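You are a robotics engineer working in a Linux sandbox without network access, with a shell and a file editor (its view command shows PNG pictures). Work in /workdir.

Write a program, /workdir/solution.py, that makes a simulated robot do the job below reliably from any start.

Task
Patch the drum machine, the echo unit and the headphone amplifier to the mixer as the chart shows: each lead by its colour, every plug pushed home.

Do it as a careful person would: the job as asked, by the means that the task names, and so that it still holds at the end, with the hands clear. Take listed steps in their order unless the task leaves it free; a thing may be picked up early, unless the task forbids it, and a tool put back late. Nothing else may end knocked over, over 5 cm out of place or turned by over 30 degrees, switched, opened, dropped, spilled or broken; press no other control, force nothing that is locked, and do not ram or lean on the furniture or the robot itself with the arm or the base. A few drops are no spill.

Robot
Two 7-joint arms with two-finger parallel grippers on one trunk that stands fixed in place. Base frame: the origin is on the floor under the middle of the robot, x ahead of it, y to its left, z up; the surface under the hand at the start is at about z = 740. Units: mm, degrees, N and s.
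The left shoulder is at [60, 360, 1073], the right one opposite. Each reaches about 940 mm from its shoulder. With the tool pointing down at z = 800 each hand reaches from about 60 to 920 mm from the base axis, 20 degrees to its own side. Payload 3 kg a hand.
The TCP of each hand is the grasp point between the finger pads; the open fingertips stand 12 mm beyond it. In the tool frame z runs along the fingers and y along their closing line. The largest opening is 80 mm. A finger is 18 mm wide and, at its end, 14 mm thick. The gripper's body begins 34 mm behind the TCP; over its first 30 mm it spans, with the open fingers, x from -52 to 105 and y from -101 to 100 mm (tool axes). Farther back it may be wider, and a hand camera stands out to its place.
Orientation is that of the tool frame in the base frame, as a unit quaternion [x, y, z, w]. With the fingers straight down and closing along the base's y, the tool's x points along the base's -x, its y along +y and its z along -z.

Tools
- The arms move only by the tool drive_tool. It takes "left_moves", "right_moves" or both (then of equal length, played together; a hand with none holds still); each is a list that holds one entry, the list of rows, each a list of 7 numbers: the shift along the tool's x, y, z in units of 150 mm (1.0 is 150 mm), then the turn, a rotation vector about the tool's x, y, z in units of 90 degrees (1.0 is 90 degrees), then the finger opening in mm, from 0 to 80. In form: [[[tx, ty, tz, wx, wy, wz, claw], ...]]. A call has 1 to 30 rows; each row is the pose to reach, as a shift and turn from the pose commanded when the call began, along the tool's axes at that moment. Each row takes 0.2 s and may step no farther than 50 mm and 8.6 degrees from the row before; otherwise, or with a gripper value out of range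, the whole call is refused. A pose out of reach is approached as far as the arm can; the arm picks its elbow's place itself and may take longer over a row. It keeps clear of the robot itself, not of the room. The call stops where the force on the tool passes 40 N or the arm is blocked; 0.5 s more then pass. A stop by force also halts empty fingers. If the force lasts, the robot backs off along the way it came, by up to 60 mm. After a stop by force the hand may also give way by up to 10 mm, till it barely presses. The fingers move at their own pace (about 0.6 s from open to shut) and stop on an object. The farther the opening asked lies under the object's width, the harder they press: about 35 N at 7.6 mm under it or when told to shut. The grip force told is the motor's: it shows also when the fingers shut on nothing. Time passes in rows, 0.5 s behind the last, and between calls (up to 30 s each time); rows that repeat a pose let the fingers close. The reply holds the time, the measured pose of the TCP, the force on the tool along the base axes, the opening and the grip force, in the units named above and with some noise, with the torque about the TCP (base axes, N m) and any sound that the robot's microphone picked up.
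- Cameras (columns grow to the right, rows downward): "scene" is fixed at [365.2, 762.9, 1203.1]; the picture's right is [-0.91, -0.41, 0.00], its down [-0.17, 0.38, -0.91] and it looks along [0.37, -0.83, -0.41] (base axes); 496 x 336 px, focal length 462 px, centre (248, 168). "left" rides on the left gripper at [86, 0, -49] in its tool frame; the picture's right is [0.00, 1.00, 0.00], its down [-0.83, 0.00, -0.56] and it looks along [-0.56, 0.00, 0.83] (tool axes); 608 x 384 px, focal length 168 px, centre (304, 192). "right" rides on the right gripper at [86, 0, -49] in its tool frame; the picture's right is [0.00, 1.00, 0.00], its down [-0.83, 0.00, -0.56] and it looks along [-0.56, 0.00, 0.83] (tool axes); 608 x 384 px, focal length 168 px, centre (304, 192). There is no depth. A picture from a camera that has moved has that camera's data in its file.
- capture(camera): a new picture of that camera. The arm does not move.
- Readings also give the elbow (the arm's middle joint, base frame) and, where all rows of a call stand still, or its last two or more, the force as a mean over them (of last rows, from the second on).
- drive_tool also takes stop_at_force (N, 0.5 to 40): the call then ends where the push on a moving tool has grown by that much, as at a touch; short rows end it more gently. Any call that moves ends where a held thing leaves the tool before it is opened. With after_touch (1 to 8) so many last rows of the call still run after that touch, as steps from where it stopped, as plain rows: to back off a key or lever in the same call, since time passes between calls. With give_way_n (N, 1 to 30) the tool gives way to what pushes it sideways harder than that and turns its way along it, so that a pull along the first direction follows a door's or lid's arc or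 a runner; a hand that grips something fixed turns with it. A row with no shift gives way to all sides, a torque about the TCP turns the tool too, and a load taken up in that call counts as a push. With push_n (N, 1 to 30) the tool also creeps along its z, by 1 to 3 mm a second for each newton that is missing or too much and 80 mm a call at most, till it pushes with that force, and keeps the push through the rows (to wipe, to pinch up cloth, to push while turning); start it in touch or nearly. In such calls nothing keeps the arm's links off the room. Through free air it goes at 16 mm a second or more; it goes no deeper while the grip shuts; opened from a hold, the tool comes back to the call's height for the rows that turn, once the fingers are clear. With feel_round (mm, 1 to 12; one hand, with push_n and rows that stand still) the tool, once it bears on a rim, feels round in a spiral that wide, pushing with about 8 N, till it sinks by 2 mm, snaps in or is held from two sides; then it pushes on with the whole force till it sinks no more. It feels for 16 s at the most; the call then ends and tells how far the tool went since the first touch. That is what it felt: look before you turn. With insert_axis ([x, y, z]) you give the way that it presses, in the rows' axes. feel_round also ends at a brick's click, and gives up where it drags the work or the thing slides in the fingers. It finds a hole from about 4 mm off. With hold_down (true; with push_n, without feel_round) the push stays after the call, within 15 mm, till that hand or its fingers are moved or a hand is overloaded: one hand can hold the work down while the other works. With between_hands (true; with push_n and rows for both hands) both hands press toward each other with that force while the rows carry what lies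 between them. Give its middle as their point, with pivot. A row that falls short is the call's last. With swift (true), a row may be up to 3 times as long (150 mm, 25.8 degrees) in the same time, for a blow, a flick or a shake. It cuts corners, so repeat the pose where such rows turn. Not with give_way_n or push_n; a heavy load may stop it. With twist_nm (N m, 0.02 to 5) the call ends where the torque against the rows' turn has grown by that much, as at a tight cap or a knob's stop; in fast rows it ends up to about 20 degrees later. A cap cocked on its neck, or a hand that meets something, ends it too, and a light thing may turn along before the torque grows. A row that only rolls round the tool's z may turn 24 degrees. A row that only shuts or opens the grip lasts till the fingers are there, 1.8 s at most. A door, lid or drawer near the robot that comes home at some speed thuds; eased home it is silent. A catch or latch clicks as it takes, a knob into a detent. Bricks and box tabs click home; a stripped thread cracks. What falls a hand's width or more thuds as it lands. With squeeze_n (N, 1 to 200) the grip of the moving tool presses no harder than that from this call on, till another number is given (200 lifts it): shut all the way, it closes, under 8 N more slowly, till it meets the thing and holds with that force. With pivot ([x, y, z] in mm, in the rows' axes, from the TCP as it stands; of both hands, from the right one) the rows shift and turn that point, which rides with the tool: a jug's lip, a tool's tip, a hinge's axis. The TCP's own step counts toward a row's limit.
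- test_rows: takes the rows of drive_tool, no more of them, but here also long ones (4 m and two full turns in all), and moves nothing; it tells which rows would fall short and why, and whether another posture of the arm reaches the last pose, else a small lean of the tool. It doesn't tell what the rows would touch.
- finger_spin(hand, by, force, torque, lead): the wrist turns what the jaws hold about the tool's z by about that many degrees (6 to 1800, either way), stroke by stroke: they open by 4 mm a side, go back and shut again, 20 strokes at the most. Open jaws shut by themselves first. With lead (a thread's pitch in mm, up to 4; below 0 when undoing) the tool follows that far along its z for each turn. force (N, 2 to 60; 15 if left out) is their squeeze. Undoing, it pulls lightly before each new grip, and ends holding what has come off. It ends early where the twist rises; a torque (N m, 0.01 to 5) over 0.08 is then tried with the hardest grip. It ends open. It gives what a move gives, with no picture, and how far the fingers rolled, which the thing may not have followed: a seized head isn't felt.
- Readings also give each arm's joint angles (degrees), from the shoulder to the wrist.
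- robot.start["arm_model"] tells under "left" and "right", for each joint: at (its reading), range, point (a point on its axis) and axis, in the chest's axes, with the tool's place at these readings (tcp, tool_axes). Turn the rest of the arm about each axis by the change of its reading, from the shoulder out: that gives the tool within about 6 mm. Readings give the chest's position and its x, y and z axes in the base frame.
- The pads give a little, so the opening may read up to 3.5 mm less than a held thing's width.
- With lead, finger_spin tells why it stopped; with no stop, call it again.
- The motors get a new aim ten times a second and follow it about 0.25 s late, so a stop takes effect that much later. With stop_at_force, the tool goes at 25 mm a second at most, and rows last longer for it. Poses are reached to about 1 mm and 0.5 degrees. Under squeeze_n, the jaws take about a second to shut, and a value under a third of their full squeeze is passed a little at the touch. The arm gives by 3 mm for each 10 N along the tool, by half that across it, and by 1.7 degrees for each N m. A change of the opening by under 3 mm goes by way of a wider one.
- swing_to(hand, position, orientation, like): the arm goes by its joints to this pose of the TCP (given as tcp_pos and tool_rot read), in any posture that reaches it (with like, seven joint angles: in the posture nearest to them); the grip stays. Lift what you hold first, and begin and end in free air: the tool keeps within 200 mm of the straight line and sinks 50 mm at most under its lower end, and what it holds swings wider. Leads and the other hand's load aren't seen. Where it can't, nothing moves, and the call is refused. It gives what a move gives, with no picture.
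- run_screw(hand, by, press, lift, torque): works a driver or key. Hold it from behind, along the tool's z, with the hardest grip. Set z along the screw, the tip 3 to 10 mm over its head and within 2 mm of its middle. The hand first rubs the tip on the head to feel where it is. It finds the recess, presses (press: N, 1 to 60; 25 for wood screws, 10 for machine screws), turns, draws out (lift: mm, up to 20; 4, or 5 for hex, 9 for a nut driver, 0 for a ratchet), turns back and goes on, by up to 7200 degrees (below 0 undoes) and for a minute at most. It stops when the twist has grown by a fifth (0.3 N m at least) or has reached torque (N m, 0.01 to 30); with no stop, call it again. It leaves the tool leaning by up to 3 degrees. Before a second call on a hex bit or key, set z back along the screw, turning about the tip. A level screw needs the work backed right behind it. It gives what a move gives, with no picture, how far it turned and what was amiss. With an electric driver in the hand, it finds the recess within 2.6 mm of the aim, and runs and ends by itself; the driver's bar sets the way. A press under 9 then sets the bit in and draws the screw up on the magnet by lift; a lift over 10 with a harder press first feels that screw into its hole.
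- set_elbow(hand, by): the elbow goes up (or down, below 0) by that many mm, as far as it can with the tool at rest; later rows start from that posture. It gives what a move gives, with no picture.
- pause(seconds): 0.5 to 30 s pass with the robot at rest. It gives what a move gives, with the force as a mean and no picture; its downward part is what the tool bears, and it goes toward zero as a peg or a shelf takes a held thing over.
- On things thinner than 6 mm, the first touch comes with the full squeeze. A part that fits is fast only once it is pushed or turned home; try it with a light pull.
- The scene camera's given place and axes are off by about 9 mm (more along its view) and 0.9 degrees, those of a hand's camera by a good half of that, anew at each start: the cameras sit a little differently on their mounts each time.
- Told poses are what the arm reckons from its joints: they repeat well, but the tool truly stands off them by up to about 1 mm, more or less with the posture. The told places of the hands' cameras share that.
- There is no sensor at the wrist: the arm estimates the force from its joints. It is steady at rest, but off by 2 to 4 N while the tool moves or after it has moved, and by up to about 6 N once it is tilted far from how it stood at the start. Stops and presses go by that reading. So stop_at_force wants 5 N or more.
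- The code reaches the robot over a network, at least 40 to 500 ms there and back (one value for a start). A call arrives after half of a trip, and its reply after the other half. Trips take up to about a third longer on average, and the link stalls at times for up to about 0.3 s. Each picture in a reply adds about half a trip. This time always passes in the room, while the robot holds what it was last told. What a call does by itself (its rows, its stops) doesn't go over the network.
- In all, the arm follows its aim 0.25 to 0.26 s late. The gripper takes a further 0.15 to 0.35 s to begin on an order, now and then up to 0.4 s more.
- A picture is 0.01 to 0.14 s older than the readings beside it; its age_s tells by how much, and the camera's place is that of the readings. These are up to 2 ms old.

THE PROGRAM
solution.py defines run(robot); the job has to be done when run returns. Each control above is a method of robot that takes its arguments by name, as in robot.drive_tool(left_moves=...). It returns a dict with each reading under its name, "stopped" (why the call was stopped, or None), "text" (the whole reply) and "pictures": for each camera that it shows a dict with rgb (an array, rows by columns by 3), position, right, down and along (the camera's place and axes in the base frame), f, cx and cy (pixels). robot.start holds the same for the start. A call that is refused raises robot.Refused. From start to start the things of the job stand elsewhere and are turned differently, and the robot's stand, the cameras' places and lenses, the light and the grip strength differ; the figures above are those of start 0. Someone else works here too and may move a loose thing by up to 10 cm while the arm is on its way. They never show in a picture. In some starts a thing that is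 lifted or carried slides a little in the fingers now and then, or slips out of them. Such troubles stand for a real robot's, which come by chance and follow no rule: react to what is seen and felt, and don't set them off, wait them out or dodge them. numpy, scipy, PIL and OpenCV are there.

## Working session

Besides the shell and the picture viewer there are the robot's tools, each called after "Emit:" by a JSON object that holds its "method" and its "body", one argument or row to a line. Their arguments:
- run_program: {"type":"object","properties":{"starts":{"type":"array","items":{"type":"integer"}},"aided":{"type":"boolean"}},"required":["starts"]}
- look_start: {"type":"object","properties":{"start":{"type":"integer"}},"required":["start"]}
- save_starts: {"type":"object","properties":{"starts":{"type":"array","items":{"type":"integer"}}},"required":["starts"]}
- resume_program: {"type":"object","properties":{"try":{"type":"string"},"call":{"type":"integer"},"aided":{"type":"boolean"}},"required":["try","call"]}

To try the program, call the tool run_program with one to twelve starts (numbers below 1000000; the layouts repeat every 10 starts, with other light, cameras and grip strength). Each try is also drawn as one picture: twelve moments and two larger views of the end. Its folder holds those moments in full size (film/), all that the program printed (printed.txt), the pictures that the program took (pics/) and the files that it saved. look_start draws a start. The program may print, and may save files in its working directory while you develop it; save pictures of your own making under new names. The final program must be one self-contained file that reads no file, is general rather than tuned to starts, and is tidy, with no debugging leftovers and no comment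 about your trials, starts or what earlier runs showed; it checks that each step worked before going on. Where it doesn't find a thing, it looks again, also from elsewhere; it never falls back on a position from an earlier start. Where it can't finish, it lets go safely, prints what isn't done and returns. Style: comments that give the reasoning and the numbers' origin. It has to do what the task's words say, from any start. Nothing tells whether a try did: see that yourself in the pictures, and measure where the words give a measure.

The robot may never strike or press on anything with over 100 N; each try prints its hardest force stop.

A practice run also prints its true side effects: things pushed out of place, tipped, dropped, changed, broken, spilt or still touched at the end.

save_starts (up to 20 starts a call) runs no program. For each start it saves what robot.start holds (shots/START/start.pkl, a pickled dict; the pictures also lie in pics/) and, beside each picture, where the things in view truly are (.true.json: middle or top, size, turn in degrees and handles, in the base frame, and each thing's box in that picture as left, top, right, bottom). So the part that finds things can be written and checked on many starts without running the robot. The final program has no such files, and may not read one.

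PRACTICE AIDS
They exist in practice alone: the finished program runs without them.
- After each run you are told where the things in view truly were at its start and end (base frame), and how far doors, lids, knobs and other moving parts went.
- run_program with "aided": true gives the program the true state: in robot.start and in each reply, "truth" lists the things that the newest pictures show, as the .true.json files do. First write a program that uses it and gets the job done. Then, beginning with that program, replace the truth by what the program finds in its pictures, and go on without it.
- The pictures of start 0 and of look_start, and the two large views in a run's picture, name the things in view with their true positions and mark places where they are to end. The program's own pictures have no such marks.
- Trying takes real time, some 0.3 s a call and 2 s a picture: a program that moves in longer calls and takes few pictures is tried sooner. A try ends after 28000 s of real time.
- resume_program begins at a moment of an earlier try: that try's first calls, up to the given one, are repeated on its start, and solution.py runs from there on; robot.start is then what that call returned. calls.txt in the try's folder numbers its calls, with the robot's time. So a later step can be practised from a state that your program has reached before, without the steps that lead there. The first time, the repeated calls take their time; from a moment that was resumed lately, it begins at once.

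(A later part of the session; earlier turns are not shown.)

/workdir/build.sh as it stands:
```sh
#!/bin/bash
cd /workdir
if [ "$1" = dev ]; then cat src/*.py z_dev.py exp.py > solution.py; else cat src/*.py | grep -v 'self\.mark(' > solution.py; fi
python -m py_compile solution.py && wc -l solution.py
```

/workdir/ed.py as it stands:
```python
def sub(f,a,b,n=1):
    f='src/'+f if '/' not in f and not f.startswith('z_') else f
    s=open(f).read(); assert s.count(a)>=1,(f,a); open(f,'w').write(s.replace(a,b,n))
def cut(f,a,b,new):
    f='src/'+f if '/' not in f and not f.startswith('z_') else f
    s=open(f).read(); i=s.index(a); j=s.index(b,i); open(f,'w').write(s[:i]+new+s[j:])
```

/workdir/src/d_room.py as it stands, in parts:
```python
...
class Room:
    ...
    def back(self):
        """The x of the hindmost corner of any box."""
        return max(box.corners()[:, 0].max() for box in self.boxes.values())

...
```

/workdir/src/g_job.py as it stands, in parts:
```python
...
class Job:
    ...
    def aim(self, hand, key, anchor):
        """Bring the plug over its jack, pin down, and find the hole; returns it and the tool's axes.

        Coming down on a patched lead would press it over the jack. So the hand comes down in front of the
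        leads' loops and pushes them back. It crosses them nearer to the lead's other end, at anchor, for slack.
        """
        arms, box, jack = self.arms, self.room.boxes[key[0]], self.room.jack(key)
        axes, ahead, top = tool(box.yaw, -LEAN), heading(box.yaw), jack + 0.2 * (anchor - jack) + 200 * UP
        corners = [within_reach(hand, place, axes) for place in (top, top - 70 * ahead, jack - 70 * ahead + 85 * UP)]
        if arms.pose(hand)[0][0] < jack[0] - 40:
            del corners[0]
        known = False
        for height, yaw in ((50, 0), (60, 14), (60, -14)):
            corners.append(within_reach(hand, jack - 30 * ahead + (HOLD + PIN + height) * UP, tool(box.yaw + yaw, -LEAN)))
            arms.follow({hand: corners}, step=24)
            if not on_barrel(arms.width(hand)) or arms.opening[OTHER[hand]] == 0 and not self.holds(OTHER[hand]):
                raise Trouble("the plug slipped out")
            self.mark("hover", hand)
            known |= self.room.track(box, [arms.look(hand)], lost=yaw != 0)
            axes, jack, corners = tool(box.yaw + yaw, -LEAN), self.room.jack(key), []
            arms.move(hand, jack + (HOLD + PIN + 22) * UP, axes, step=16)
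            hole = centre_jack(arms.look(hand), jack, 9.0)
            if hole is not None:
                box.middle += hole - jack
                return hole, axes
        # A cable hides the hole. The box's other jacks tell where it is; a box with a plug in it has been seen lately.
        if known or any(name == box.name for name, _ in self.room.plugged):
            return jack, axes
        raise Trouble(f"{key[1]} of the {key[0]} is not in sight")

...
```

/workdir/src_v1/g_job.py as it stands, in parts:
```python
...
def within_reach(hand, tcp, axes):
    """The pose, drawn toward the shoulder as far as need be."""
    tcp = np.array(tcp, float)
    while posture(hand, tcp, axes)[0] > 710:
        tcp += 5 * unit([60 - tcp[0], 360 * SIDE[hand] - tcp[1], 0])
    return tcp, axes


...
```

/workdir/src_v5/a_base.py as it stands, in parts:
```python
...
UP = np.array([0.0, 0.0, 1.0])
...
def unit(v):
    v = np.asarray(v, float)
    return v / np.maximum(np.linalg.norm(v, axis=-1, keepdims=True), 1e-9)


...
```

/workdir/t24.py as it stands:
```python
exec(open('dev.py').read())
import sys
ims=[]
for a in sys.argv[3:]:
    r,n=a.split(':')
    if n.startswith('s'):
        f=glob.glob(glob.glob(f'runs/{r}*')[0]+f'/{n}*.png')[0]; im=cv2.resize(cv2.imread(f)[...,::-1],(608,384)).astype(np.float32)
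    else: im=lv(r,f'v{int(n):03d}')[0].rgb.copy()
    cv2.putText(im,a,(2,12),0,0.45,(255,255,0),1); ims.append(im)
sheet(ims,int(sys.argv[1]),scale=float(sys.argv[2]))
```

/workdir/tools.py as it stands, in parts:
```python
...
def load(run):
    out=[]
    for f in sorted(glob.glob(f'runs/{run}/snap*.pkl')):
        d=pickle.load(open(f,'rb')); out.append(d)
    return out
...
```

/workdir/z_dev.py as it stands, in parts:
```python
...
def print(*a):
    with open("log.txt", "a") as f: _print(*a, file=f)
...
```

```bash
cd /workdir; cp -r src src_v6; python tr.py 034 14 2>&1 | cut -c1-220 | head -70; awk '/== orange/{f=1} /== blue/&&f{exit} f' runs/034_start50/log.txt | cut -c1-200
```

```text
034_start33 clean: 6 DONE
    red c135 v40 |  track drum machine [-2.5 2.7 0. 2.1] pSp|pS
    gre c228 v54 
    gre c248 v60 |pppS|pSp
034_start37 clean: 8 DONE
    bla c727 v134 
034_start39 clean: 7 DONE
    red c139 v40 |pppp|  track drum machine [5.6 0.9 0. 2.1] pp|pp|pp <the red plug did not go into KICK>! thud 503.1 241 lay_down 
    gre c360 v81 
    blu c573 v120  <the second hand missed the pin>|pS|pS
034_start50 clean: 6 DONE
    yel c35 v21 
    red c153 v41  free_lead 
    ora c376 v75 |pS|ppp|pppS
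    blu c495 v96  plough20 |pSp|pSp
034_start54 clean: 6 NOT DONE
    ora c349 v75  <the hanging orange plug is not in sight>|pSp|pSp
    bla c768 v148 
    bla c790 v154 |pSp <the plug slipped out>
    bla c870 v167  <no loose black plug in sight>
    bla c902 v181  <no loose black plug in sight>
    bla c933 v195  <no loose black plug in sight>
    bla c965 v209  <no loose black plug in sight>
    bla c996 v223  <no loose black plug in sight>
    bla c1028 v237  <no loose black plug in sight>
    bla c1059 v251  <no loose black plug in sight> <LEFT of the headphone amp is open again>
    pin c1110 v273  <no loose pink plug in sight>
    pin c1142 v287  <no loose pink plug in sight>
    pin c1173 v301  <no loose pink plug in sight>
    pin c1205 v315  <no loose pink plug in sight>
034_start55 clean: 8 DONE
== orange SNARE wide=False t=743 c=376 v=75
  plugs [797.6   4.3 746. ] b-91 z0.00 s0.96; [803.4 337.  746. ] b89 z0.00 s0.92; plans 5.5 [798.    7.6 758. ] [-30.   1.   0.  96.]; 1.3 [803.4 337.  753.5] [ 0. -0.  0. 89.]; t=756 c=384
  note spares (1.5,) [803.5 337.3 746. ] 0.9497663025429071 (np.float64(0.018595041322314047), array([803.5, 337.3, 753.5]), 22.0)
  note run up 0.0
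  note width 11.2
  plugs [ 730.2   56.8 1080.5] b-60 z-1.00 s0.88; plans t=833 c=415
  [v084_r_caught t=846 c=422 w=2.0 F=[-1.4, -1.6, -1.1] M=[-0.06, -0.09, -0.14] q3=23.8]
  aim left ('drum machine', 'SNARE') [659.7 119.9 785.9]
  push [-0.5 -0.6  4.9] [0.4, -0.5, 0.4] stop  t=866 c=434
  push [-0.6 -0.2  0.2] [0.1, 0.0, 0.6] stop SNAP t=869 c=435
  note shift -5
  swing right [-13.7  19.6  -0.6  98.1   0.3  62.4 -14.6] None
  aim left ('mixer', 'CH 2') [660.  119.9 785.9]
  push [ 0.1 -0.4  3.7] [0.6, 0.1, 0.3] stop  t=912 c=459
  push [ 0.4 -0.6  1.9] [1.2, -0.2, 0.4] stop  t=914 c=460
  push [ 0.8 -0.9  7. ] [1.1, -1.4, 2.4] stop  t=922 c=464
  aim left ('mixer', 'CH 2') [660.  119.9 785.9]
  push [ 0.5 -0.  19.7] [-0.1, -0.8, 1.4] stop  t=936 c=474
  push [-2.  -1.4  6.8] [-0.3, -1.5, 1.4] stop  t=948 c=475
  push [-1.7 -1.4  6.8] [-0.3, -0.7, 1.9] stop  t=950 c=476
  push [-1.  -1.4 11.5] [2.5, -0.4, 3.3] stop SNAP t=958 c=480
  swing left [-14.   19.6  -0.3  98.2   0.1  62.1 -14.1] None
== ready pink [ 843.1 -160.7  746. ] b85 s0.93; [ 817.1 -494.3  746. ] b-95 s0.92; t=982 c=495 v=96
== ready purple [ 796.4 -205.   746. ] b80 s0.96; [ 734.6 -530.7  746. ] b-98 s0.95; t=982 c=495 v=96
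== ready black [ 873.7 -122.   746. ] b90 s0.93; [ 872.7 -454.8  746. ] b-91 s0.90; t=982 c=495 v=96
```

```bash
cd /workdir && awk '/== black/{f=1} f' runs/034_start54/log.txt | cut -c1-260 | head -70
```

```text
== black RIGHT wide=False t=1362 c=768 v=148
  plugs [871.9 -77.2 746. ] b92 z0.00 s0.94; [ 888.3 -410.6  746. ] b-87 z0.00 s0.89; plans 6.2 [ 886.5 -407.8  758.2] [-27. -14.   0. 110.]; t=1373 c=776
  note bring right [ 888.3 -410.6  746. ] (np.float64(1.6), array([116.7,  30. ,   0. ])) [ 874.9 -431.7  776.4]
  note spares (1.5,) [ 885.3 -411.5  749.3] 0.9349497143245129 (np.float64(1.4346485260770976), array([ 883.9, -409. ,  758. ]), 31.6)
  note run up 0.0
  note width 10.4
  note place [ 859.9 -433.   778. ] [-17.1  -4.7   0.  -83.4]
== black RIGHT wide=False t=1403 c=790 v=154
  plugs [ 870.9 -104.3  746. ] b83 z0.00 s0.96; [ 861.2 -437.   746. ] b-87 z0.00 s0.91; plans 4.8 [ 869.1 -108.   757.9] [  37.  -14.    0. -106.]; 2.0 [ 860.6 -437.1  755.2] [  0.  -4.   0. -87.]; t=1414 c=798
  note spares (1.5,) [ 861.3 -439.3  746. ] 0.9305656100350694 (np.float64(0.6585950413223142), array([ 860.7, -439.3,  755.2]), 22.0)
  note run up 0.0
  note width 10.9
  plugs [ 728.8  -64.6 1080.1] b-9 z-1.00 s0.83; plans t=1491 c=837
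  [v163_l_caught t=1497 c=840 w=2.2 F=[2.5, -0.7, -1.9] M=[0.09, -0.07, -0.06] q3=24.2]
  aim right ('headphone amp', 'RIGHT') [ 650.4 -301.1  785.9]
  push [-0.6 -0.7 23. ] [0.6, -2.6, 1.2] stop  t=1516 c=854
  push [-3.2 -0.6 -2.5] [1.2, -1.0, 2.4] stop SNAP t=1522 c=855
  push [-3.3 -0.6 -2.5] [0.2, -1.0, 2.6] stop  t=1524 c=856
black lead: the plug slipped out
  [v166_l_trouble t=1532 c=861 w=0.0 F=[2.5, -1.3, -0.3] M=[0.18, 0.06, -0.24] q3=9.1]
  [v167_r_trouble t=1532 c=861 w=50.1 F=[1.2, -1.0, -0.5] M=[0.04, 0.09, 0.17] q3=9.0]
  swing left [-13.5  19.5  -0.8  98.2   0.   62.3 -14.4] None
== black RIGHT wide=True t=1546 c=870 v=167
black lead: no loose black plug in sight
  [v180_l_trouble t=1578 c=894 w=24.1 F=[0.9, -0.2, 0.3] M=[0.01, 0.11, 0.0] q3=-0.8]
  [v181_r_trouble t=1578 c=894 w=80.1 F=[-0.3, -0.7, -0.3] M=[0.05, -0.04, 0.02] q3=-4.7]
  swing right [-14.   19.5  -0.2  98.3   0.   62.1 -13.9] None
== black RIGHT wide=True t=1595 c=902 v=181
black lead: no loose black plug in sight
  [v194_l_trouble t=1625 c=926 w=24.1 F=[-0.3, -0.3, -0.6] M=[0.05, 0.06, 0.02] q3=-1.0]
  [v195_r_trouble t=1625 c=926 w=80.1 F=[-0.4, -1.7, 0.2] M=[0.18, -0.1, 0.04] q3=0.3]
== black RIGHT wide=True t=1642 c=933 v=195
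black lead: no loose black plug in sight
  [v208_l_trouble t=1673 c=957 w=24.1 F=[0.5, -0.2, -0.2] M=[-0.08, 0.09, -0.01] q3=-1.2]
  [v209_r_trouble t=1673 c=957 w=80.1 F=[-0.1, 0.4, 0.7] M=[-0.04, -0.12, -0.02] q3=-6.9]
  swing right [-12.6  19.9  -1.7  97.7   0.7  62.7 -14.5] None
== black RIGHT wide=True t=1692 c=965 v=209
black lead: no loose black plug in sight
  [v222_l_trouble t=1722 c=989 w=24.1 F=[1.1, -0.2, -0.6] M=[-0.04, 0.1, -0.03] q3=-1.4]
  [v223_r_trouble t=1722 c=989 w=80.1 F=[-1.2, -1.0, 0.0] M=[-0.06, -0.13, 0.02] q3=-0.5]
== black RIGHT wide=True t=1739 c=996 v=223
black lead: no loose black plug in sight
  [v236_l_trouble t=1770 c=1020 w=24.1 F=[-0.6, -0.6, 0.2] M=[0.01, 0.05, 0.08] q3=-1.5]
  [v237_r_trouble t=1770 c=1020 w=80.1 F=[-0.9, -1.0, -0.6] M=[0.08, -0.16, 0.0] q3=-8.0]
  swing right [-13.6  19.7  -0.7  98.    0.2  62.3 -14.4] None
== black RIGHT wide=True t=1789 c=1028 v=237
black lead: no loose black plug in sight
  [v250_l_trouble t=1818 c=1052 w=24.1 F=[-0.2, -0.6, 0.8] M=[0.13, 0.05, -0.02] q3=-1.7]
  [v251_r_trouble t=1818 c=1052 w=80.1 F=[-3.2, -2.3, 1.4] M=[0.2, -0.45, 0.05] q3=0.1]
== black RIGHT wide=True t=1835 c=1059 v=251
black lead: no loose black plug in sight
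  [v264_l_trouble t=1866 c=1083 w=24.1 F=[-1.0, 0.1, -0.1] M=[0.06, 0.01, -0.1] q3=-1.8]
  [v265_r_trouble t=1866 c=1083 w=80.1 F=[0.1, -1.6, -0.3] M=[0.08, -0.18, 0.02] q3=-7.3]
  swing right [-13.6  19.7  -0.7  98.    0.4  62.4 -14.3] None
LEFT of the headphone amp is open again
== pink LEFT wide=False t=1912 c=1110 v=273
pink lead: no loose pink plug in sight
  [v286_l_trouble t=1942 c=1134 w=80.1 F=[-0.4, 1.1, -0.3] M=[-0.17, -0.05, 0.07] q3=-2.8]
  [v287_r_trouble t=1942 c=1134 w=80.1 F=[1.0, -0.7, 1.0] M=[0.01, 0.03, 0.01] q3=2.0]
  swing right [-14.   19.6  -0.2  98.1   0.   62.2 -14.2] None
== pink LEFT wide=True t=1960 c=1142 v=287
pink lead: no loose pink plug in sight
  [v300_l_trouble t=1988 c=1166 w=80.1 F=[0.3, -0.4, 0.9] M=[0.14, -0.01, -0.04] q3=-2.9]
  [v301_r_trouble t=1988 c=1166 w=80.1 F=[0.2, -1.1, 0.5] M=[0.22, -0.03, 0.05] q3=2.8]
== pink LEFT wide=True t=2005 c=1173 v=301
pink lead: no loose pink plug in sight
  [v314_l_trouble t=2034 c=1197 w=80.1 F=[0.4, 0.9, 0.7] M=[-0.01, 0.17, -0.02] q3=-2.9]
  [v315_r_trouble t=2034 c=1197 w=80.1 F=[-0.4, -0.5, -0.3] M=[-0.01, -0.13, -0.02] q3=-3.4]
  swing right [-14.   19.6  -0.3  98.1   0.2  62.4 -14.4] None
== pink LEFT wide=True t=2051 c=1205 v=315
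```

```bash
cd /workdir && python t24.py 3 0.8 034_start54:163 034_start54:164 034_start54:165 034_start54:166 034_start54:167 034_start54:s167 034_start54:s181 034_start54:170 034_start54:173; ls runs/034_start54/v16[3-9]* runs/034_start54/v17* | xargs -n1 basename | tr '\n' ' '; sed -n 852,862p runs/034_start54/calls.txt
```

```text
v163_l_caught.pkl v164_r_aim.pkl v165_r_aim.pkl v166_l_trouble.pkl v167_r_trouble.pkl v168_r_scan.pkl v169_r_scan.pkl v170_r_scan.pkl v171_r_scan.pkl v172_r_scan.pkl v173_r_scan.pkl v174_r_scan.pkl v175_r_scan.pkl v176_r_scan.pkl v177_r_scan.pkl v178_r_scan.pkl v179_r_scan.pkl 852 1514.0 s drive_tool
853 1514.8 s drive_tool
854 1515.8 s drive_tool
855 1522.1 s drive_tool
856 1523.8 s drive_tool
857 1525.4 s drive_tool
858 1526.9 s drive_tool
859 1528.5 s drive_tool
860 1530.8 s drive_tool
861 1531.6 s drive_tool
862 1531.8 s capture
```

View /workdir/v/a.png

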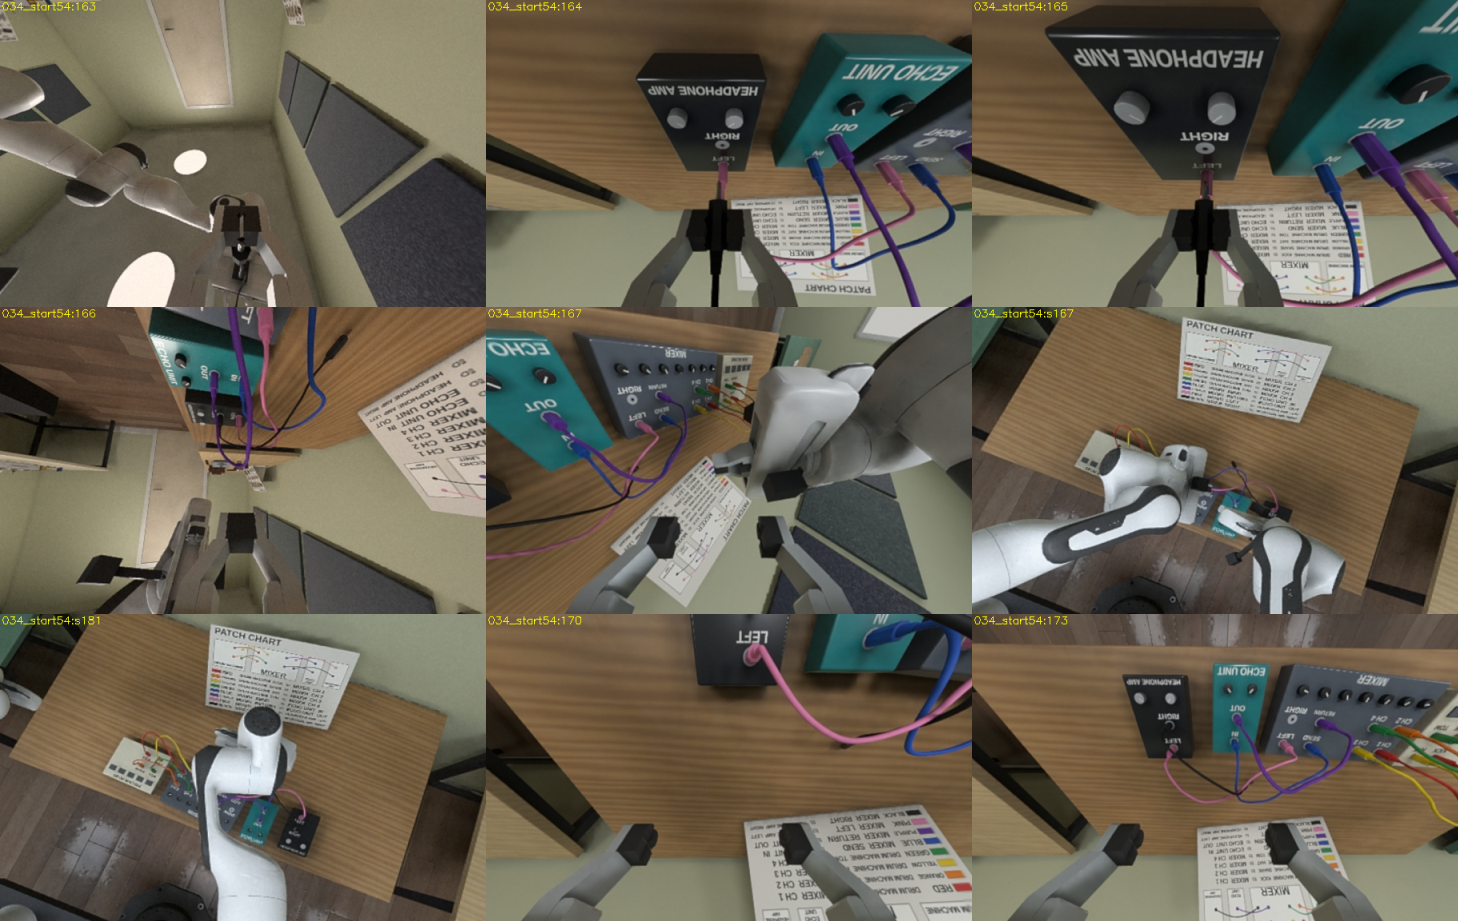

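```bash
cd /workdir && ls runs/034_start50/v0{8,9}* | xargs -n1 basename | tr '\n' ' '; python t24.py 3 0.8 034_start50:85 034_start50:87 034_start50:88 034_start50:89 034_start50:90 034_start50:91 ; python - <<'E'
import pickle,glob
for n in (164,165,166):
    d=pickle.load(open(glob.glob(f'/workdir/runs/034_start54/v{n}*')[0],'rb'))['told']
    print(n,d['left_grip_width'],d['left_tcp_pos'],d['right_tcp_pos'],d['left_ft_force'])
E
```

```text
v080_l_take.pkl v081_l_take.pkl v082_r_find_hanging.pkl v083_r_find_hanging.pkl v084_r_caught.pkl v085_l_aim.pkl v086_l_aim.pkl v087_l_hand_back.pkl v088_l_aim.pkl v089_l_aim.pkl v090_l_aim.pkl v091_l_aim.pkl v092_r_scan.pkl v093_r_scan.pkl v094_r_scan.pkl v095_r_scan.pkl v096_r_scan.pkl v097_r_scan.pkl v098_r_scan.pkl v099_r_scan.pkl 164 2.2 [675.9, -97.3, 971.1] [620.4, -301.7, 870.2] [1.7, -1.8, -0.7]
165 2.0 [675.8, -97.2, 971.1] [650.2, -300.7, 843.6] [1.0, -0.4, -0.8]
166 0.0 [658.9, -95.1, 975.4] [619.8, -176.6, 1025.7] [2.5, -1.3, -0.3]
```

View /workdir/v/a.png

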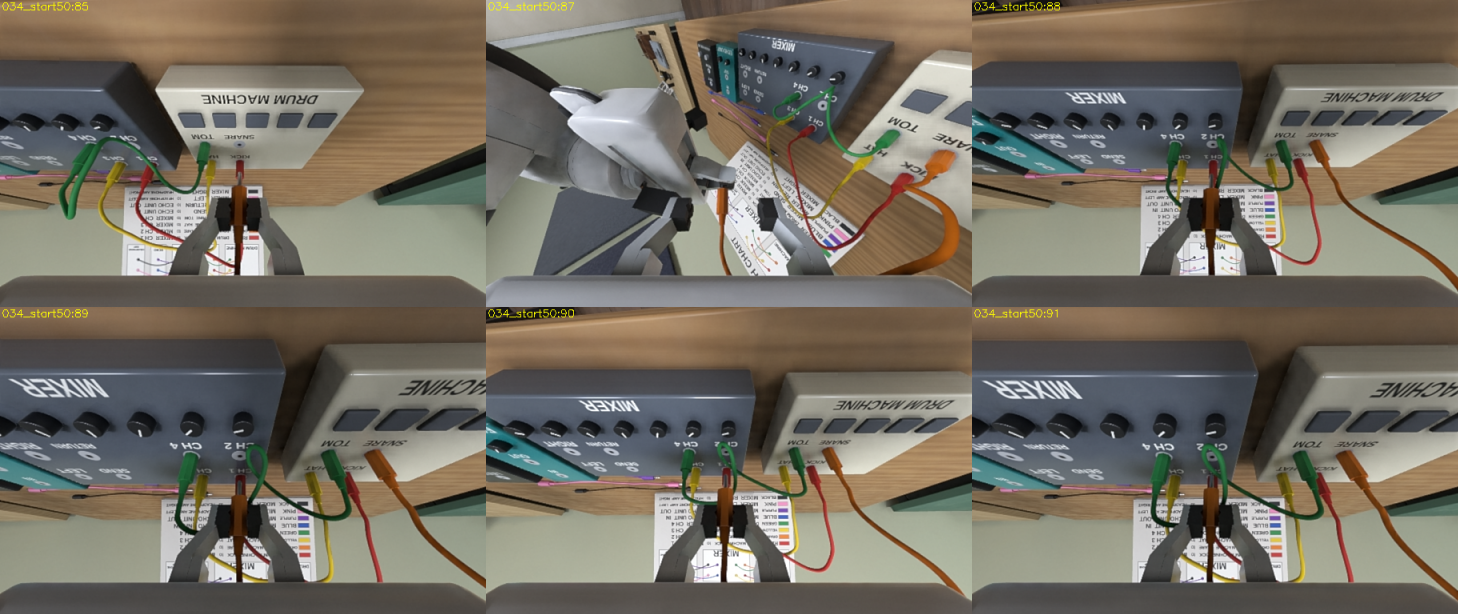

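```bash
cd /workdir && ls runs/034_start50/v0{6,7}* | xargs -n1 basename | tr '\n' ' '; python t24.py 3 0.8 034_start50:73 034_start50:74 034_start50:75 034_start50:77 034_start50:78 034_start50:79
```

```text
v060_l_aim.pkl v061_l_aim.pkl v062_l_scan.pkl v063_l_scan.pkl v064_l_scan.pkl v065_l_scan.pkl v066_l_take.pkl v067_l_take.pkl v068_r_find_hanging.pkl v069_r_find_hanging.pkl v070_r_caught.pkl v071_l_aim.pkl v072_l_aim.pkl v073_l_hand_back.pkl v074_l_aim.pkl v075_l_aim.pkl v076_l_scan.pkl v077_l_scan.pkl v078_l_scan.pkl v079_l_scan.pkl 
```

View /workdir/v/a.png

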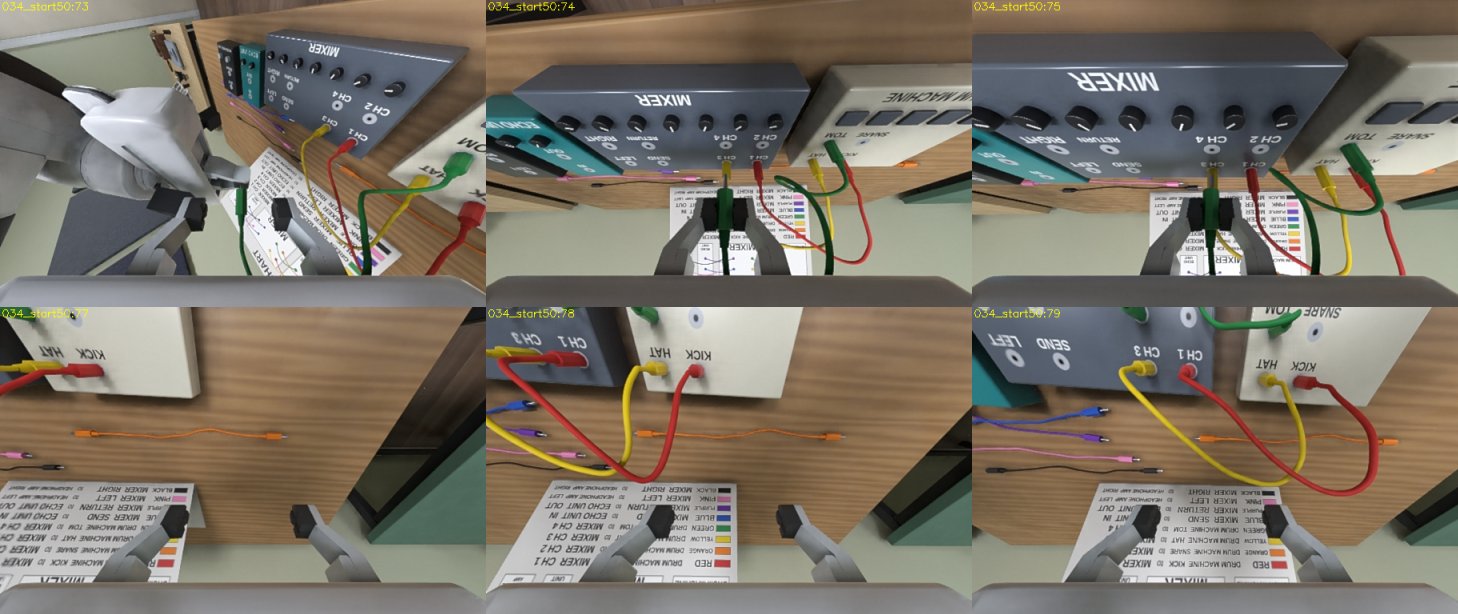

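```bash
cd /workdir && ls runs/026_start21 | grep -v pkl; python - <<'E'
import cv2,glob,numpy as np,pickle
ims=[]
for d in sorted(glob.glob('/workdir/runs/026_start*'))+sorted(glob.glob('/workdir/runs/034_start*')):
    fs=sorted(glob.glob(d+'/v*_l_scan.pkl'))
    v=pickle.load(open(fs[-2],'rb')); im=np.ascontiguousarray(v['rgb'][20:260,130:480,::-1])
    cv2.putText(im,d[-11:],(2,12),0,0.45,(0,255,255),1); ims.append(im)
ims+=[ims[0]*0]*(-len(ims)%4)
cv2.imwrite('/workdir/v/a.png',np.concatenate([np.concatenate(ims[i:i+4],1) for i in range(0,len(ims),4)],0))
E
```

```text
calls.txt
film
film.png
log.txt
pics
printed.txt
s051_trouble.png
s065_trouble.png
s121_trouble.png
solution.py
```

View /workdir/v/a.png

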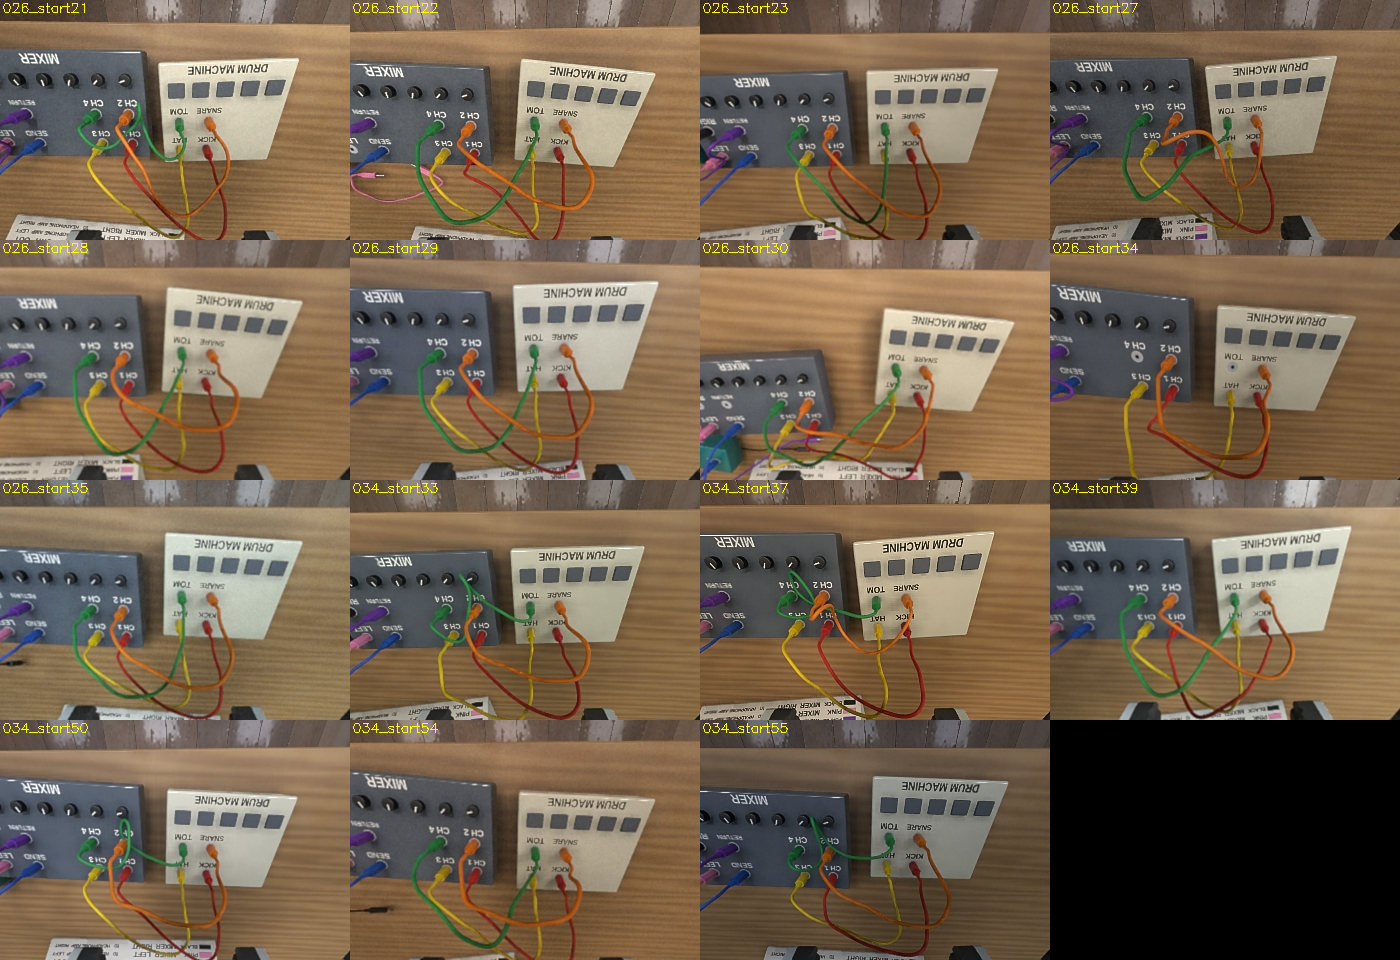

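```bash
cd /workdir && cat mk2.py; awk '/== green TOM/{f=1} /== orange/&&f{exit} f' runs/034_start55/log.txt | cut -c1-160; grep -n swing runs/034_start55/calls.txt | head; awk '/== green TOM/{f=1} /== orange/&&f{exit} f' runs/034_start37/log.txt | cut -c1-160; grep -n swing runs/034_start37/calls.txt | head -5
```

```text
# mk2.py 'run:statecall:time:setup' ... 'code' -> exp.py dispatching on the start's time
import sys,pickle,glob
out='def run(robot):\n    job = Job(robot); t0 = robot.start["t"]; arms = job.arms\n'
for a in sys.argv[1:-1]:
    r,c,t,setup=a.split(':',3)
    d=pickle.load(open(glob.glob(f'runs/{r}*')[0]+f'/state{int(c):04d}.pkl','rb'))
    out+=f'    if abs(t0 - {t}) < 3:\n        restore(job, {d!r}); CALLS[0] = {int(c)}; {setup or "pass"}\n'
out+='    saveroom(job)\n'+''.join('    '+l+'\n' for l in sys.argv[-1].split('\n'))
open('exp.py','w').write(out)
== green TOM wide=False t=454 c=260 v=61
  plugs [849.2 279.4 746. ] b90 z0.00 s0.97; plans 1.1 [848.6 279.4 755.2] [-0. -4.  0. 90.]; t=465 c=268
  note spares (1.5,) [850.4 280.3 746. ] 0.9592944638982457 (np.float64(0.6585950413223142), array([849.8, 280.3, 755.2]), 22.0)
  note run up 0.0 [-70.6 -49.1   0. ]
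  note width 11.0
  plugs [ 728.2   62.3 1081.5] b-100 z-1.00 s0.93; plans t=540 c=307
  [v070_r_caught t=546 c=310 w=2.5 F=[-4.5, -1.4, -0.1] M=[0.05, 0.0, 0.54] q3=24.2]
  aim left ('drum machine', 'TOM') [644.6  35.8 785.2]
  push [-0.2 -0.7 11.5] [0.8, -1.5, 0.7] stop  t=566 c=324
  push [-0.7 -0.3 -1.1] [1.8, -0.8, 1.2] stop SNAP t=570 c=325
  push [-0.7 -0.3 -1.1] [1.1, -0.9, 2.1] stop  t=572 c=326
  note shift -8
  swing right [-13.8  19.8  -0.5  97.7   0.2  62.7 -14.7] None
  aim left ('mixer', 'CH 4') [645.   35.9 785.2]
  push [-0.8 -0.3  5.5] [2.6, -1.0, 0.2] stop  t=608 c=350
  push [-2.7  0.  -0.1] [2.5, -0.9, -0.1] stop SNAP t=619 c=351
  push [-2.3 -0.3 -0.3] [2.1, -0.9, 0.4] stop  t=621 c=352
112:112 190.7 s swing_to
246:246 431.7 s swing_to
341:341 595.3 s swing_to
431:431 760.4 s swing_to
443:443 784.3 s swing_to
564:564 1002.6 s swing_to
693:693 1239.4 s swing_to
785:785 1406.9 s swing_to
884:884 1578.9 s swing_to
900:900 1609.9 s swing_to
== green TOM wide=False t=387 c=226 v=49
  plugs [817.  -22.1 746. ] b-82 z0.00 s0.96; [770.1 307.1 746. ] b94 z0.00 s0.96; plans 7.6 [815.3 -19.2 758. ] [-28. -12.   0. -73.]; 0.7 [770.1 307.1 753.5] 
  note spares (1.5,) [770.4 307.2 746. ] 0.953163547432163 (np.float64(0.018595041322314047), array([770.4, 307.2, 753.5]), 22.0)
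  note run up 0.0 [ 40.3 -71.4   0. ]
  note width 11.0
  plugs [ 727.3   60.  1083.1] b-106 z-1.00 s0.93; plans t=470 c=267
  [v058_r_caught t=477 c=270 w=2.0 F=[1.7, -3.0, 1.0] M=[-0.57, 0.06, 0.05] q3=23.9]
  aim left ('drum machine', 'TOM') [651.   18.2 784.6]
  push [ 0.3 -0.8  5.9] [2.1, -0.5, 1.1] stop  t=493 c=281
  push [-1.4 -0.6  4.2] [1.4, 0.3, 0.1] stop  t=500 c=282
  push [-1.3 -0.6  1.2] [0.4, 0.5, 1.4] stop SNAP t=502 c=283
  note shift -6
  swing right [-14.   19.8  -0.3  97.7   0.   62.7 -14.3] None
  aim left ('mixer', 'CH 4') [651.   18.4 784.6]
  push [-0.2 -0.5  5.6] [3.0, 0.0, 0.0] stop  t=538 c=307
  push [0.1 0.6 0.6] [1.4, -0.1, 0.9] stop SNAP t=548 c=308
  push [0.1 0.5 0.5] [1.2, -0.2, 1.4] stop  t=550 c=309
26:26 36.5 s swing_to
116:116 193.9 s swing_to
212:212 359.5 s swing_to
298:298 526.0 s swing_to
397:397 699.3 s swing_to
```

```bash
cd /workdir && for d in runs/033_start* runs/034_start*; do echo -n "${d:5} "; awk '/^== [a-z]+ [A-Z]/{c=substr($2,1,3)} /note shift/{printf "%s:%s ",c,$3}' $d/log.txt; echo; done; python mk2.py '034_start55:260:595.3:job.room.plugged[("drum machine","TOM")]="green"; arms.opening["left"]=0.0; arms.opening["right"]=30.0' '034_start37:226:526:job.room.plugged[("drum machine","TOM")]="green"; arms.opening["left"]=0.0; arms.opening["right"]=30.0' 'hand="left"; key=("mixer","CH 4"); anchor=job.anchor("green"); box=job.room.boxes["mixer"]; jack=job.room.jack(key)
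axes, ahead = tool(box.yaw, -LEAN), heading(box.yaw)
away=unit((jack-anchor)*[1,1,0]); out=(215-np.linalg.norm((jack-anchor)[:2]))*away
scene(job,"a")
for i,p in enumerate([jack-0.2*130*away+200*UP, jack-70*ahead+out*.5+150*UP, jack-70*ahead+out+85*UP, jack-70*ahead+85*UP, jack-30*ahead+85*UP]):
    arms.move(hand,p,axes,step=24); scene(job,"b%d"%i)
job.plug_in(hand,"green",key); scene(job,"c"); job.scan(hand,[(660,jack[1]+60,CRUISE)])' && ./build.sh dev
```

```text
033_start31 yel:-6 red:0 gre:-8 ora:1 blu:-5 pin:0 pur:-8 bla:0 
033_start32 yel:-3 red:-4 gre:-7 ora:-4 blu:-8 pin:3 pur:-2 bla:1 
033_start36 yel:-6 red:-5 gre:3 ora:-6 blu:-1 pin:-1 pur:-7 bla:-7 
033_start40 yel:-4 red:-5 gre:-5 ora:-3 blu:-4 pin:-3 pur:-6 bla:1 
033_start44 yel:-6 red:-5 gre:-2 ora:-3 blu:-4 pin:-7 pur:-6 bla:0 
033_start45 yel:-9 red:-7 gre:-5 ora:1 blu:-7 pin:-2 pur:-8 
034_start33 yel:-7 red:-5 gre:-10 ora:2 blu:-9 pin:-3 pur:2 bla:-3 
034_start37 yel:-1 red:-6 gre:-6 ora:0 blu:-7 pin:-6 pur:-5 bla:-2 
034_start39 yel:0 red:0 gre:0 ora:3 blu:0 pin:-7 pur:-10 bla:-2 
034_start50 yel:-4 red:-6 gre:0 ora:-5 blu:-4 pin:-4 pur:-7 bla:-3 
034_start54 yel:-2 red:-5 gre:-7 ora:1 blu:-5 pin:-5 pur:-8 
034_start55 yel:-1 red:-1 gre:-8 ora:-7 blu:-5 pin:-8 pur:1 bla:0 
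1899 solution.py
```

Emit:
{"method": "resume_program", "body": {
  "try": "034_start55",
  "call": 341
}}

```text
start 55: the program ran to its end; ended at 629 s after 28 calls; force stops 0; side effects: none; picture: runs/035_start55/film.png
truly, at the start (base frame, mm): red patch lead middle [747.0, 114.0, 743.0]; red jack plug middle [740.0, 283.0, 746.0], turned -179.0 degrees; red jack plug middle [755.0, -55.0, 746.0], turned -179.0 degrees; orange patch lead middle [782.0, 63.0, 743.0]; orange jack plug middle [779.0, 232.0, 746.0], turned -180.0 degrees; orange jack plug middle [786.0, -106.0, 746.0], turned 2.0 degrees; yellow patch lead middle [828.0, 120.0, 743.0]; yellow jack plug middle [822.0, 289.0, 746.0], turned -178.0 degrees; yellow jack plug middle [835.0, -49.0, 746.0], turned 3.0 degrees; green patch lead middle [877.0, 42.0, 743.0]; green jack plug middle [913.0, 207.0, 746.0], turned 171.0 degrees; green jack plug middle [841.0, -123.0, 746.0], turned 167.0 degrees; blue patch lead middle [743.0, -373.0, 743.0]; blue jack plug middle [726.0, -542.0, 746.0], turned -27.0 degrees; purple patch lead middle [823.0, -275.0, 745.0]; purple jack plug middle [891.0, -121.0, 746.0], turned 158.0 degrees
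truly, at the end (base frame, mm): red patch lead middle [713.0, 20.0, 882.0]; red jack plug middle [688.0, 75.0, 796.0], turned -93.0 degrees; red jack plug middle [706.0, -53.0, 801.0], turned 135.0 degrees; orange patch lead middle [782.0, 63.0, 743.0]; orange jack plug middle [779.0, 232.0, 746.0], turned 176.0 degrees; orange jack plug middle [786.0, -106.0, 746.0], turned 15.0 degrees; yellow patch lead middle [728.0, -12.0, 861.0]; yellow jack plug middle [687.0, 33.0, 796.0], turned -93.0 degrees; yellow jack plug middle [704.0, -98.0, 801.0], turned 141.0 degrees; green patch lead middle [647.0, -39.0, 831.0]; green jack plug middle [644.0, 35.0, 796.0], turned -92.0 degrees; green jack plug middle [661.0, -96.0, 801.0], turned 134.0 degrees; blue patch lead middle [743.0, -373.0, 743.0]; blue jack plug middle [758.0, -205.0, 746.0], turned -6.0 degrees; blue jack plug middle [726.0, -542.0, 746.0], turned -27.0 degrees; purple patch lead middle [823.0, -275.0, 745.0]
```

```bash
cd /workdir; cat > t56.py <<'E'
import cv2,glob,numpy as np,sys
fs=[f for r in sys.argv[6:] for f in sorted(glob.glob(f'runs/{r}*/s[0-9]*.png'))]
x0,x1,y0,y1,cols=map(int,sys.argv[1:6])
ims=[]
for f in fs:
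    im=cv2.resize(cv2.imread(f)[y0:y1,x0:x1],None,fx=2,fy=2,interpolation=cv2.INTER_CUBIC); cv2.putText(im,f[5:8]+f.split('/')[-1][:-4],(2,12),0,0.45,(0,255,255),1); ims.append(im)
ims+=[ims[0]*0]*(-len(ims)%cols)
cv2.imwrite('v/a.png',np.concatenate([np.concatenate(ims[i:i+cols],1) for i in range(0,len(ims),cols)],0))
E
python t56.py 170 400 60 300 4 035
```

```text
(no output)
```

View /workdir/v/a.png

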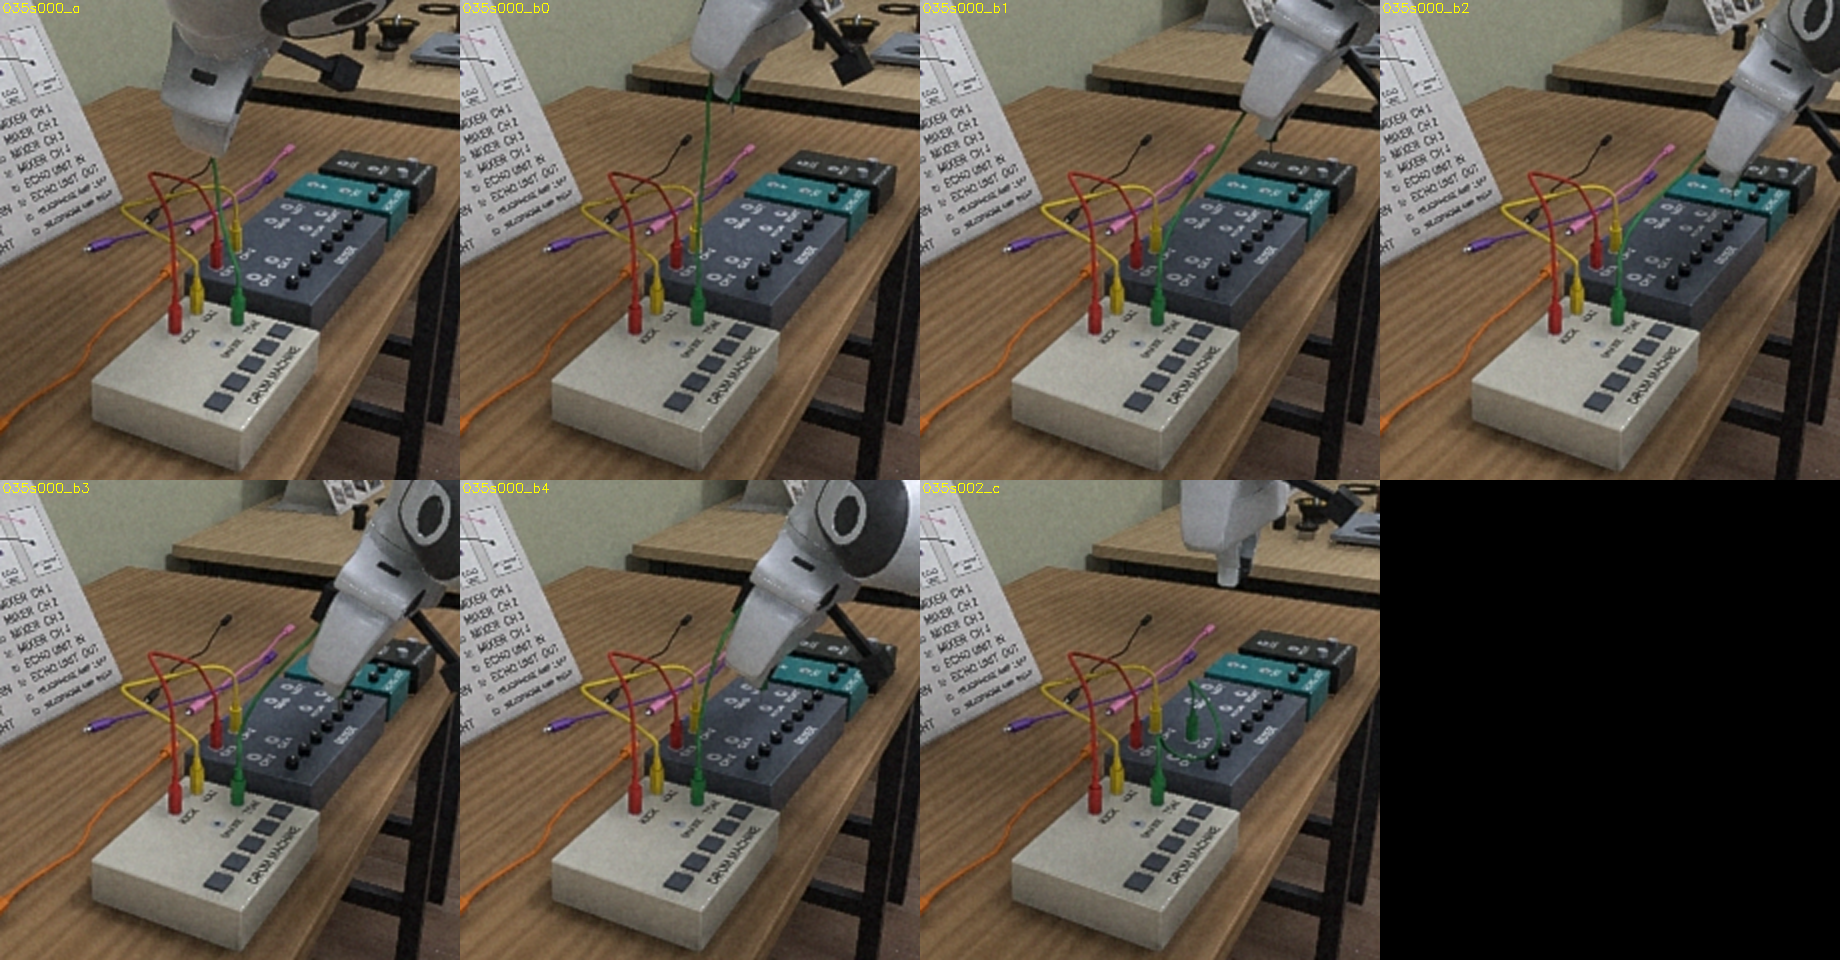

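```bash
cd /workdir && python - <<'E'
from ed import sub,cut
f='src/g_job.py'
sub(f,'''        leads' loops and pushes them back. It crosses them nearer to the lead's other end, at anchor, for slack.
        """''','''        leads' loops and pushes them back. It crosses them nearer to the lead's other end, at anchor, for slack,
        but comes down 215 mm from there: from that far the cable rises into one arch, and does not sag onto the panel.
        """''')
sub(f,'''        corners = [within_reach(hand, place, axes) for place in (top, top - 70 * ahead, jack - 70 * ahead + 85 * UP)]
''','''        span, low = (jack - anchor) * [1, 1, 0], jack - 70 * ahead + 85 * UP
        far = low + max(215 - np.linalg.norm(span), 0) * unit(span)
        corners = [within_reach(hand, place, axes) for place in (top, top - 70 * ahead, far, low)]
''')
E
grep -n "self.anchor(colour)" src/g_job.py; python mk2.py '034_start55:260:595.3:job.room.plugged[("drum machine","TOM")]="green"; arms.opening["left"]=0.0; arms.opening["right"]=30.0' '034_start37:226:526:job.room.plugged[("drum machine","TOM")]="green"; arms.opening["left"]=0.0; arms.opening["right"]=30.0' 'hand="left"; key=("mixer","CH 4"); jack=job.room.jack(key); SCENES.extend(["hover","left"])
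f=job.let_go
def g(h):
    scene(job,"in"); f(h)
job.let_go=g
job.plug_in(hand,"green",key); job.scan(hand,[(660,jack[1]+60,CRUISE)])' && ./build.sh dev
```

```text
587:        side, tethered, anchor = SIDE[hand], len(ends) == 1, self.anchor(colour)
627:            hole, axes = self.aim(hand, key, self.anchor(colour))
1901 solution.py
```

Emit:
{"method": "resume_program", "body": {
  "try": "034_start55",
  "call": 341
}}

```text
start 55: the program ran to its end; ended at 622 s after 20 calls; force stops 0; side effects: none; picture: runs/036_start55/film.png
truly, at the start (base frame, mm): red patch lead middle [747.0, 114.0, 743.0]; red jack plug middle [740.0, 283.0, 746.0], turned -179.0 degrees; red jack plug middle [755.0, -55.0, 746.0], turned -179.0 degrees; orange patch lead middle [782.0, 63.0, 743.0]; orange jack plug middle [779.0, 232.0, 746.0], turned -180.0 degrees; orange jack plug middle [786.0, -106.0, 746.0], turned 2.0 degrees; yellow patch lead middle [828.0, 120.0, 743.0]; yellow jack plug middle [822.0, 289.0, 746.0], turned -178.0 degrees; yellow jack plug middle [835.0, -49.0, 746.0], turned 3.0 degrees; green patch lead middle [877.0, 42.0, 743.0]; green jack plug middle [913.0, 207.0, 746.0], turned 171.0 degrees; green jack plug middle [841.0, -123.0, 746.0], turned 167.0 degrees; blue patch lead middle [743.0, -373.0, 743.0]; blue jack plug middle [726.0, -542.0, 746.0], turned -27.0 degrees; purple patch lead middle [823.0, -275.0, 745.0]; purple jack plug middle [891.0, -121.0, 746.0], turned 158.0 degrees
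truly, at the end (base frame, mm): red patch lead middle [713.0, 20.0, 882.0]; red jack plug middle [688.0, 75.0, 796.0], turned -93.0 degrees; red jack plug middle [706.0, -53.0, 801.0], turned 135.0 degrees; orange patch lead middle [782.0, 63.0, 743.0]; orange jack plug middle [779.0, 232.0, 746.0], turned 176.0 degrees; orange jack plug middle [786.0, -106.0, 746.0], turned 15.0 degrees; yellow patch lead middle [728.0, -12.0, 861.0]; yellow jack plug middle [687.0, 33.0, 796.0], turned -93.0 degrees; yellow jack plug middle [704.0, -98.0, 801.0], turned 141.0 degrees; green patch lead middle [664.0, -31.0, 886.0]; green jack plug middle [644.0, 35.0, 796.0], turned -92.0 degrees; green jack plug middle [661.0, -96.0, 801.0], turned 133.0 degrees; blue patch lead middle [743.0, -373.0, 743.0]; blue jack plug middle [758.0, -205.0, 746.0], turned -6.0 degrees; blue jack plug middle [726.0, -542.0, 746.0], turned -27.0 degrees; purple patch lead middle [823.0, -275.0, 745.0]
```

```bash
cd /workdir; python t56.py 170 400 100 300 3 036
```

```text
(no output)
```

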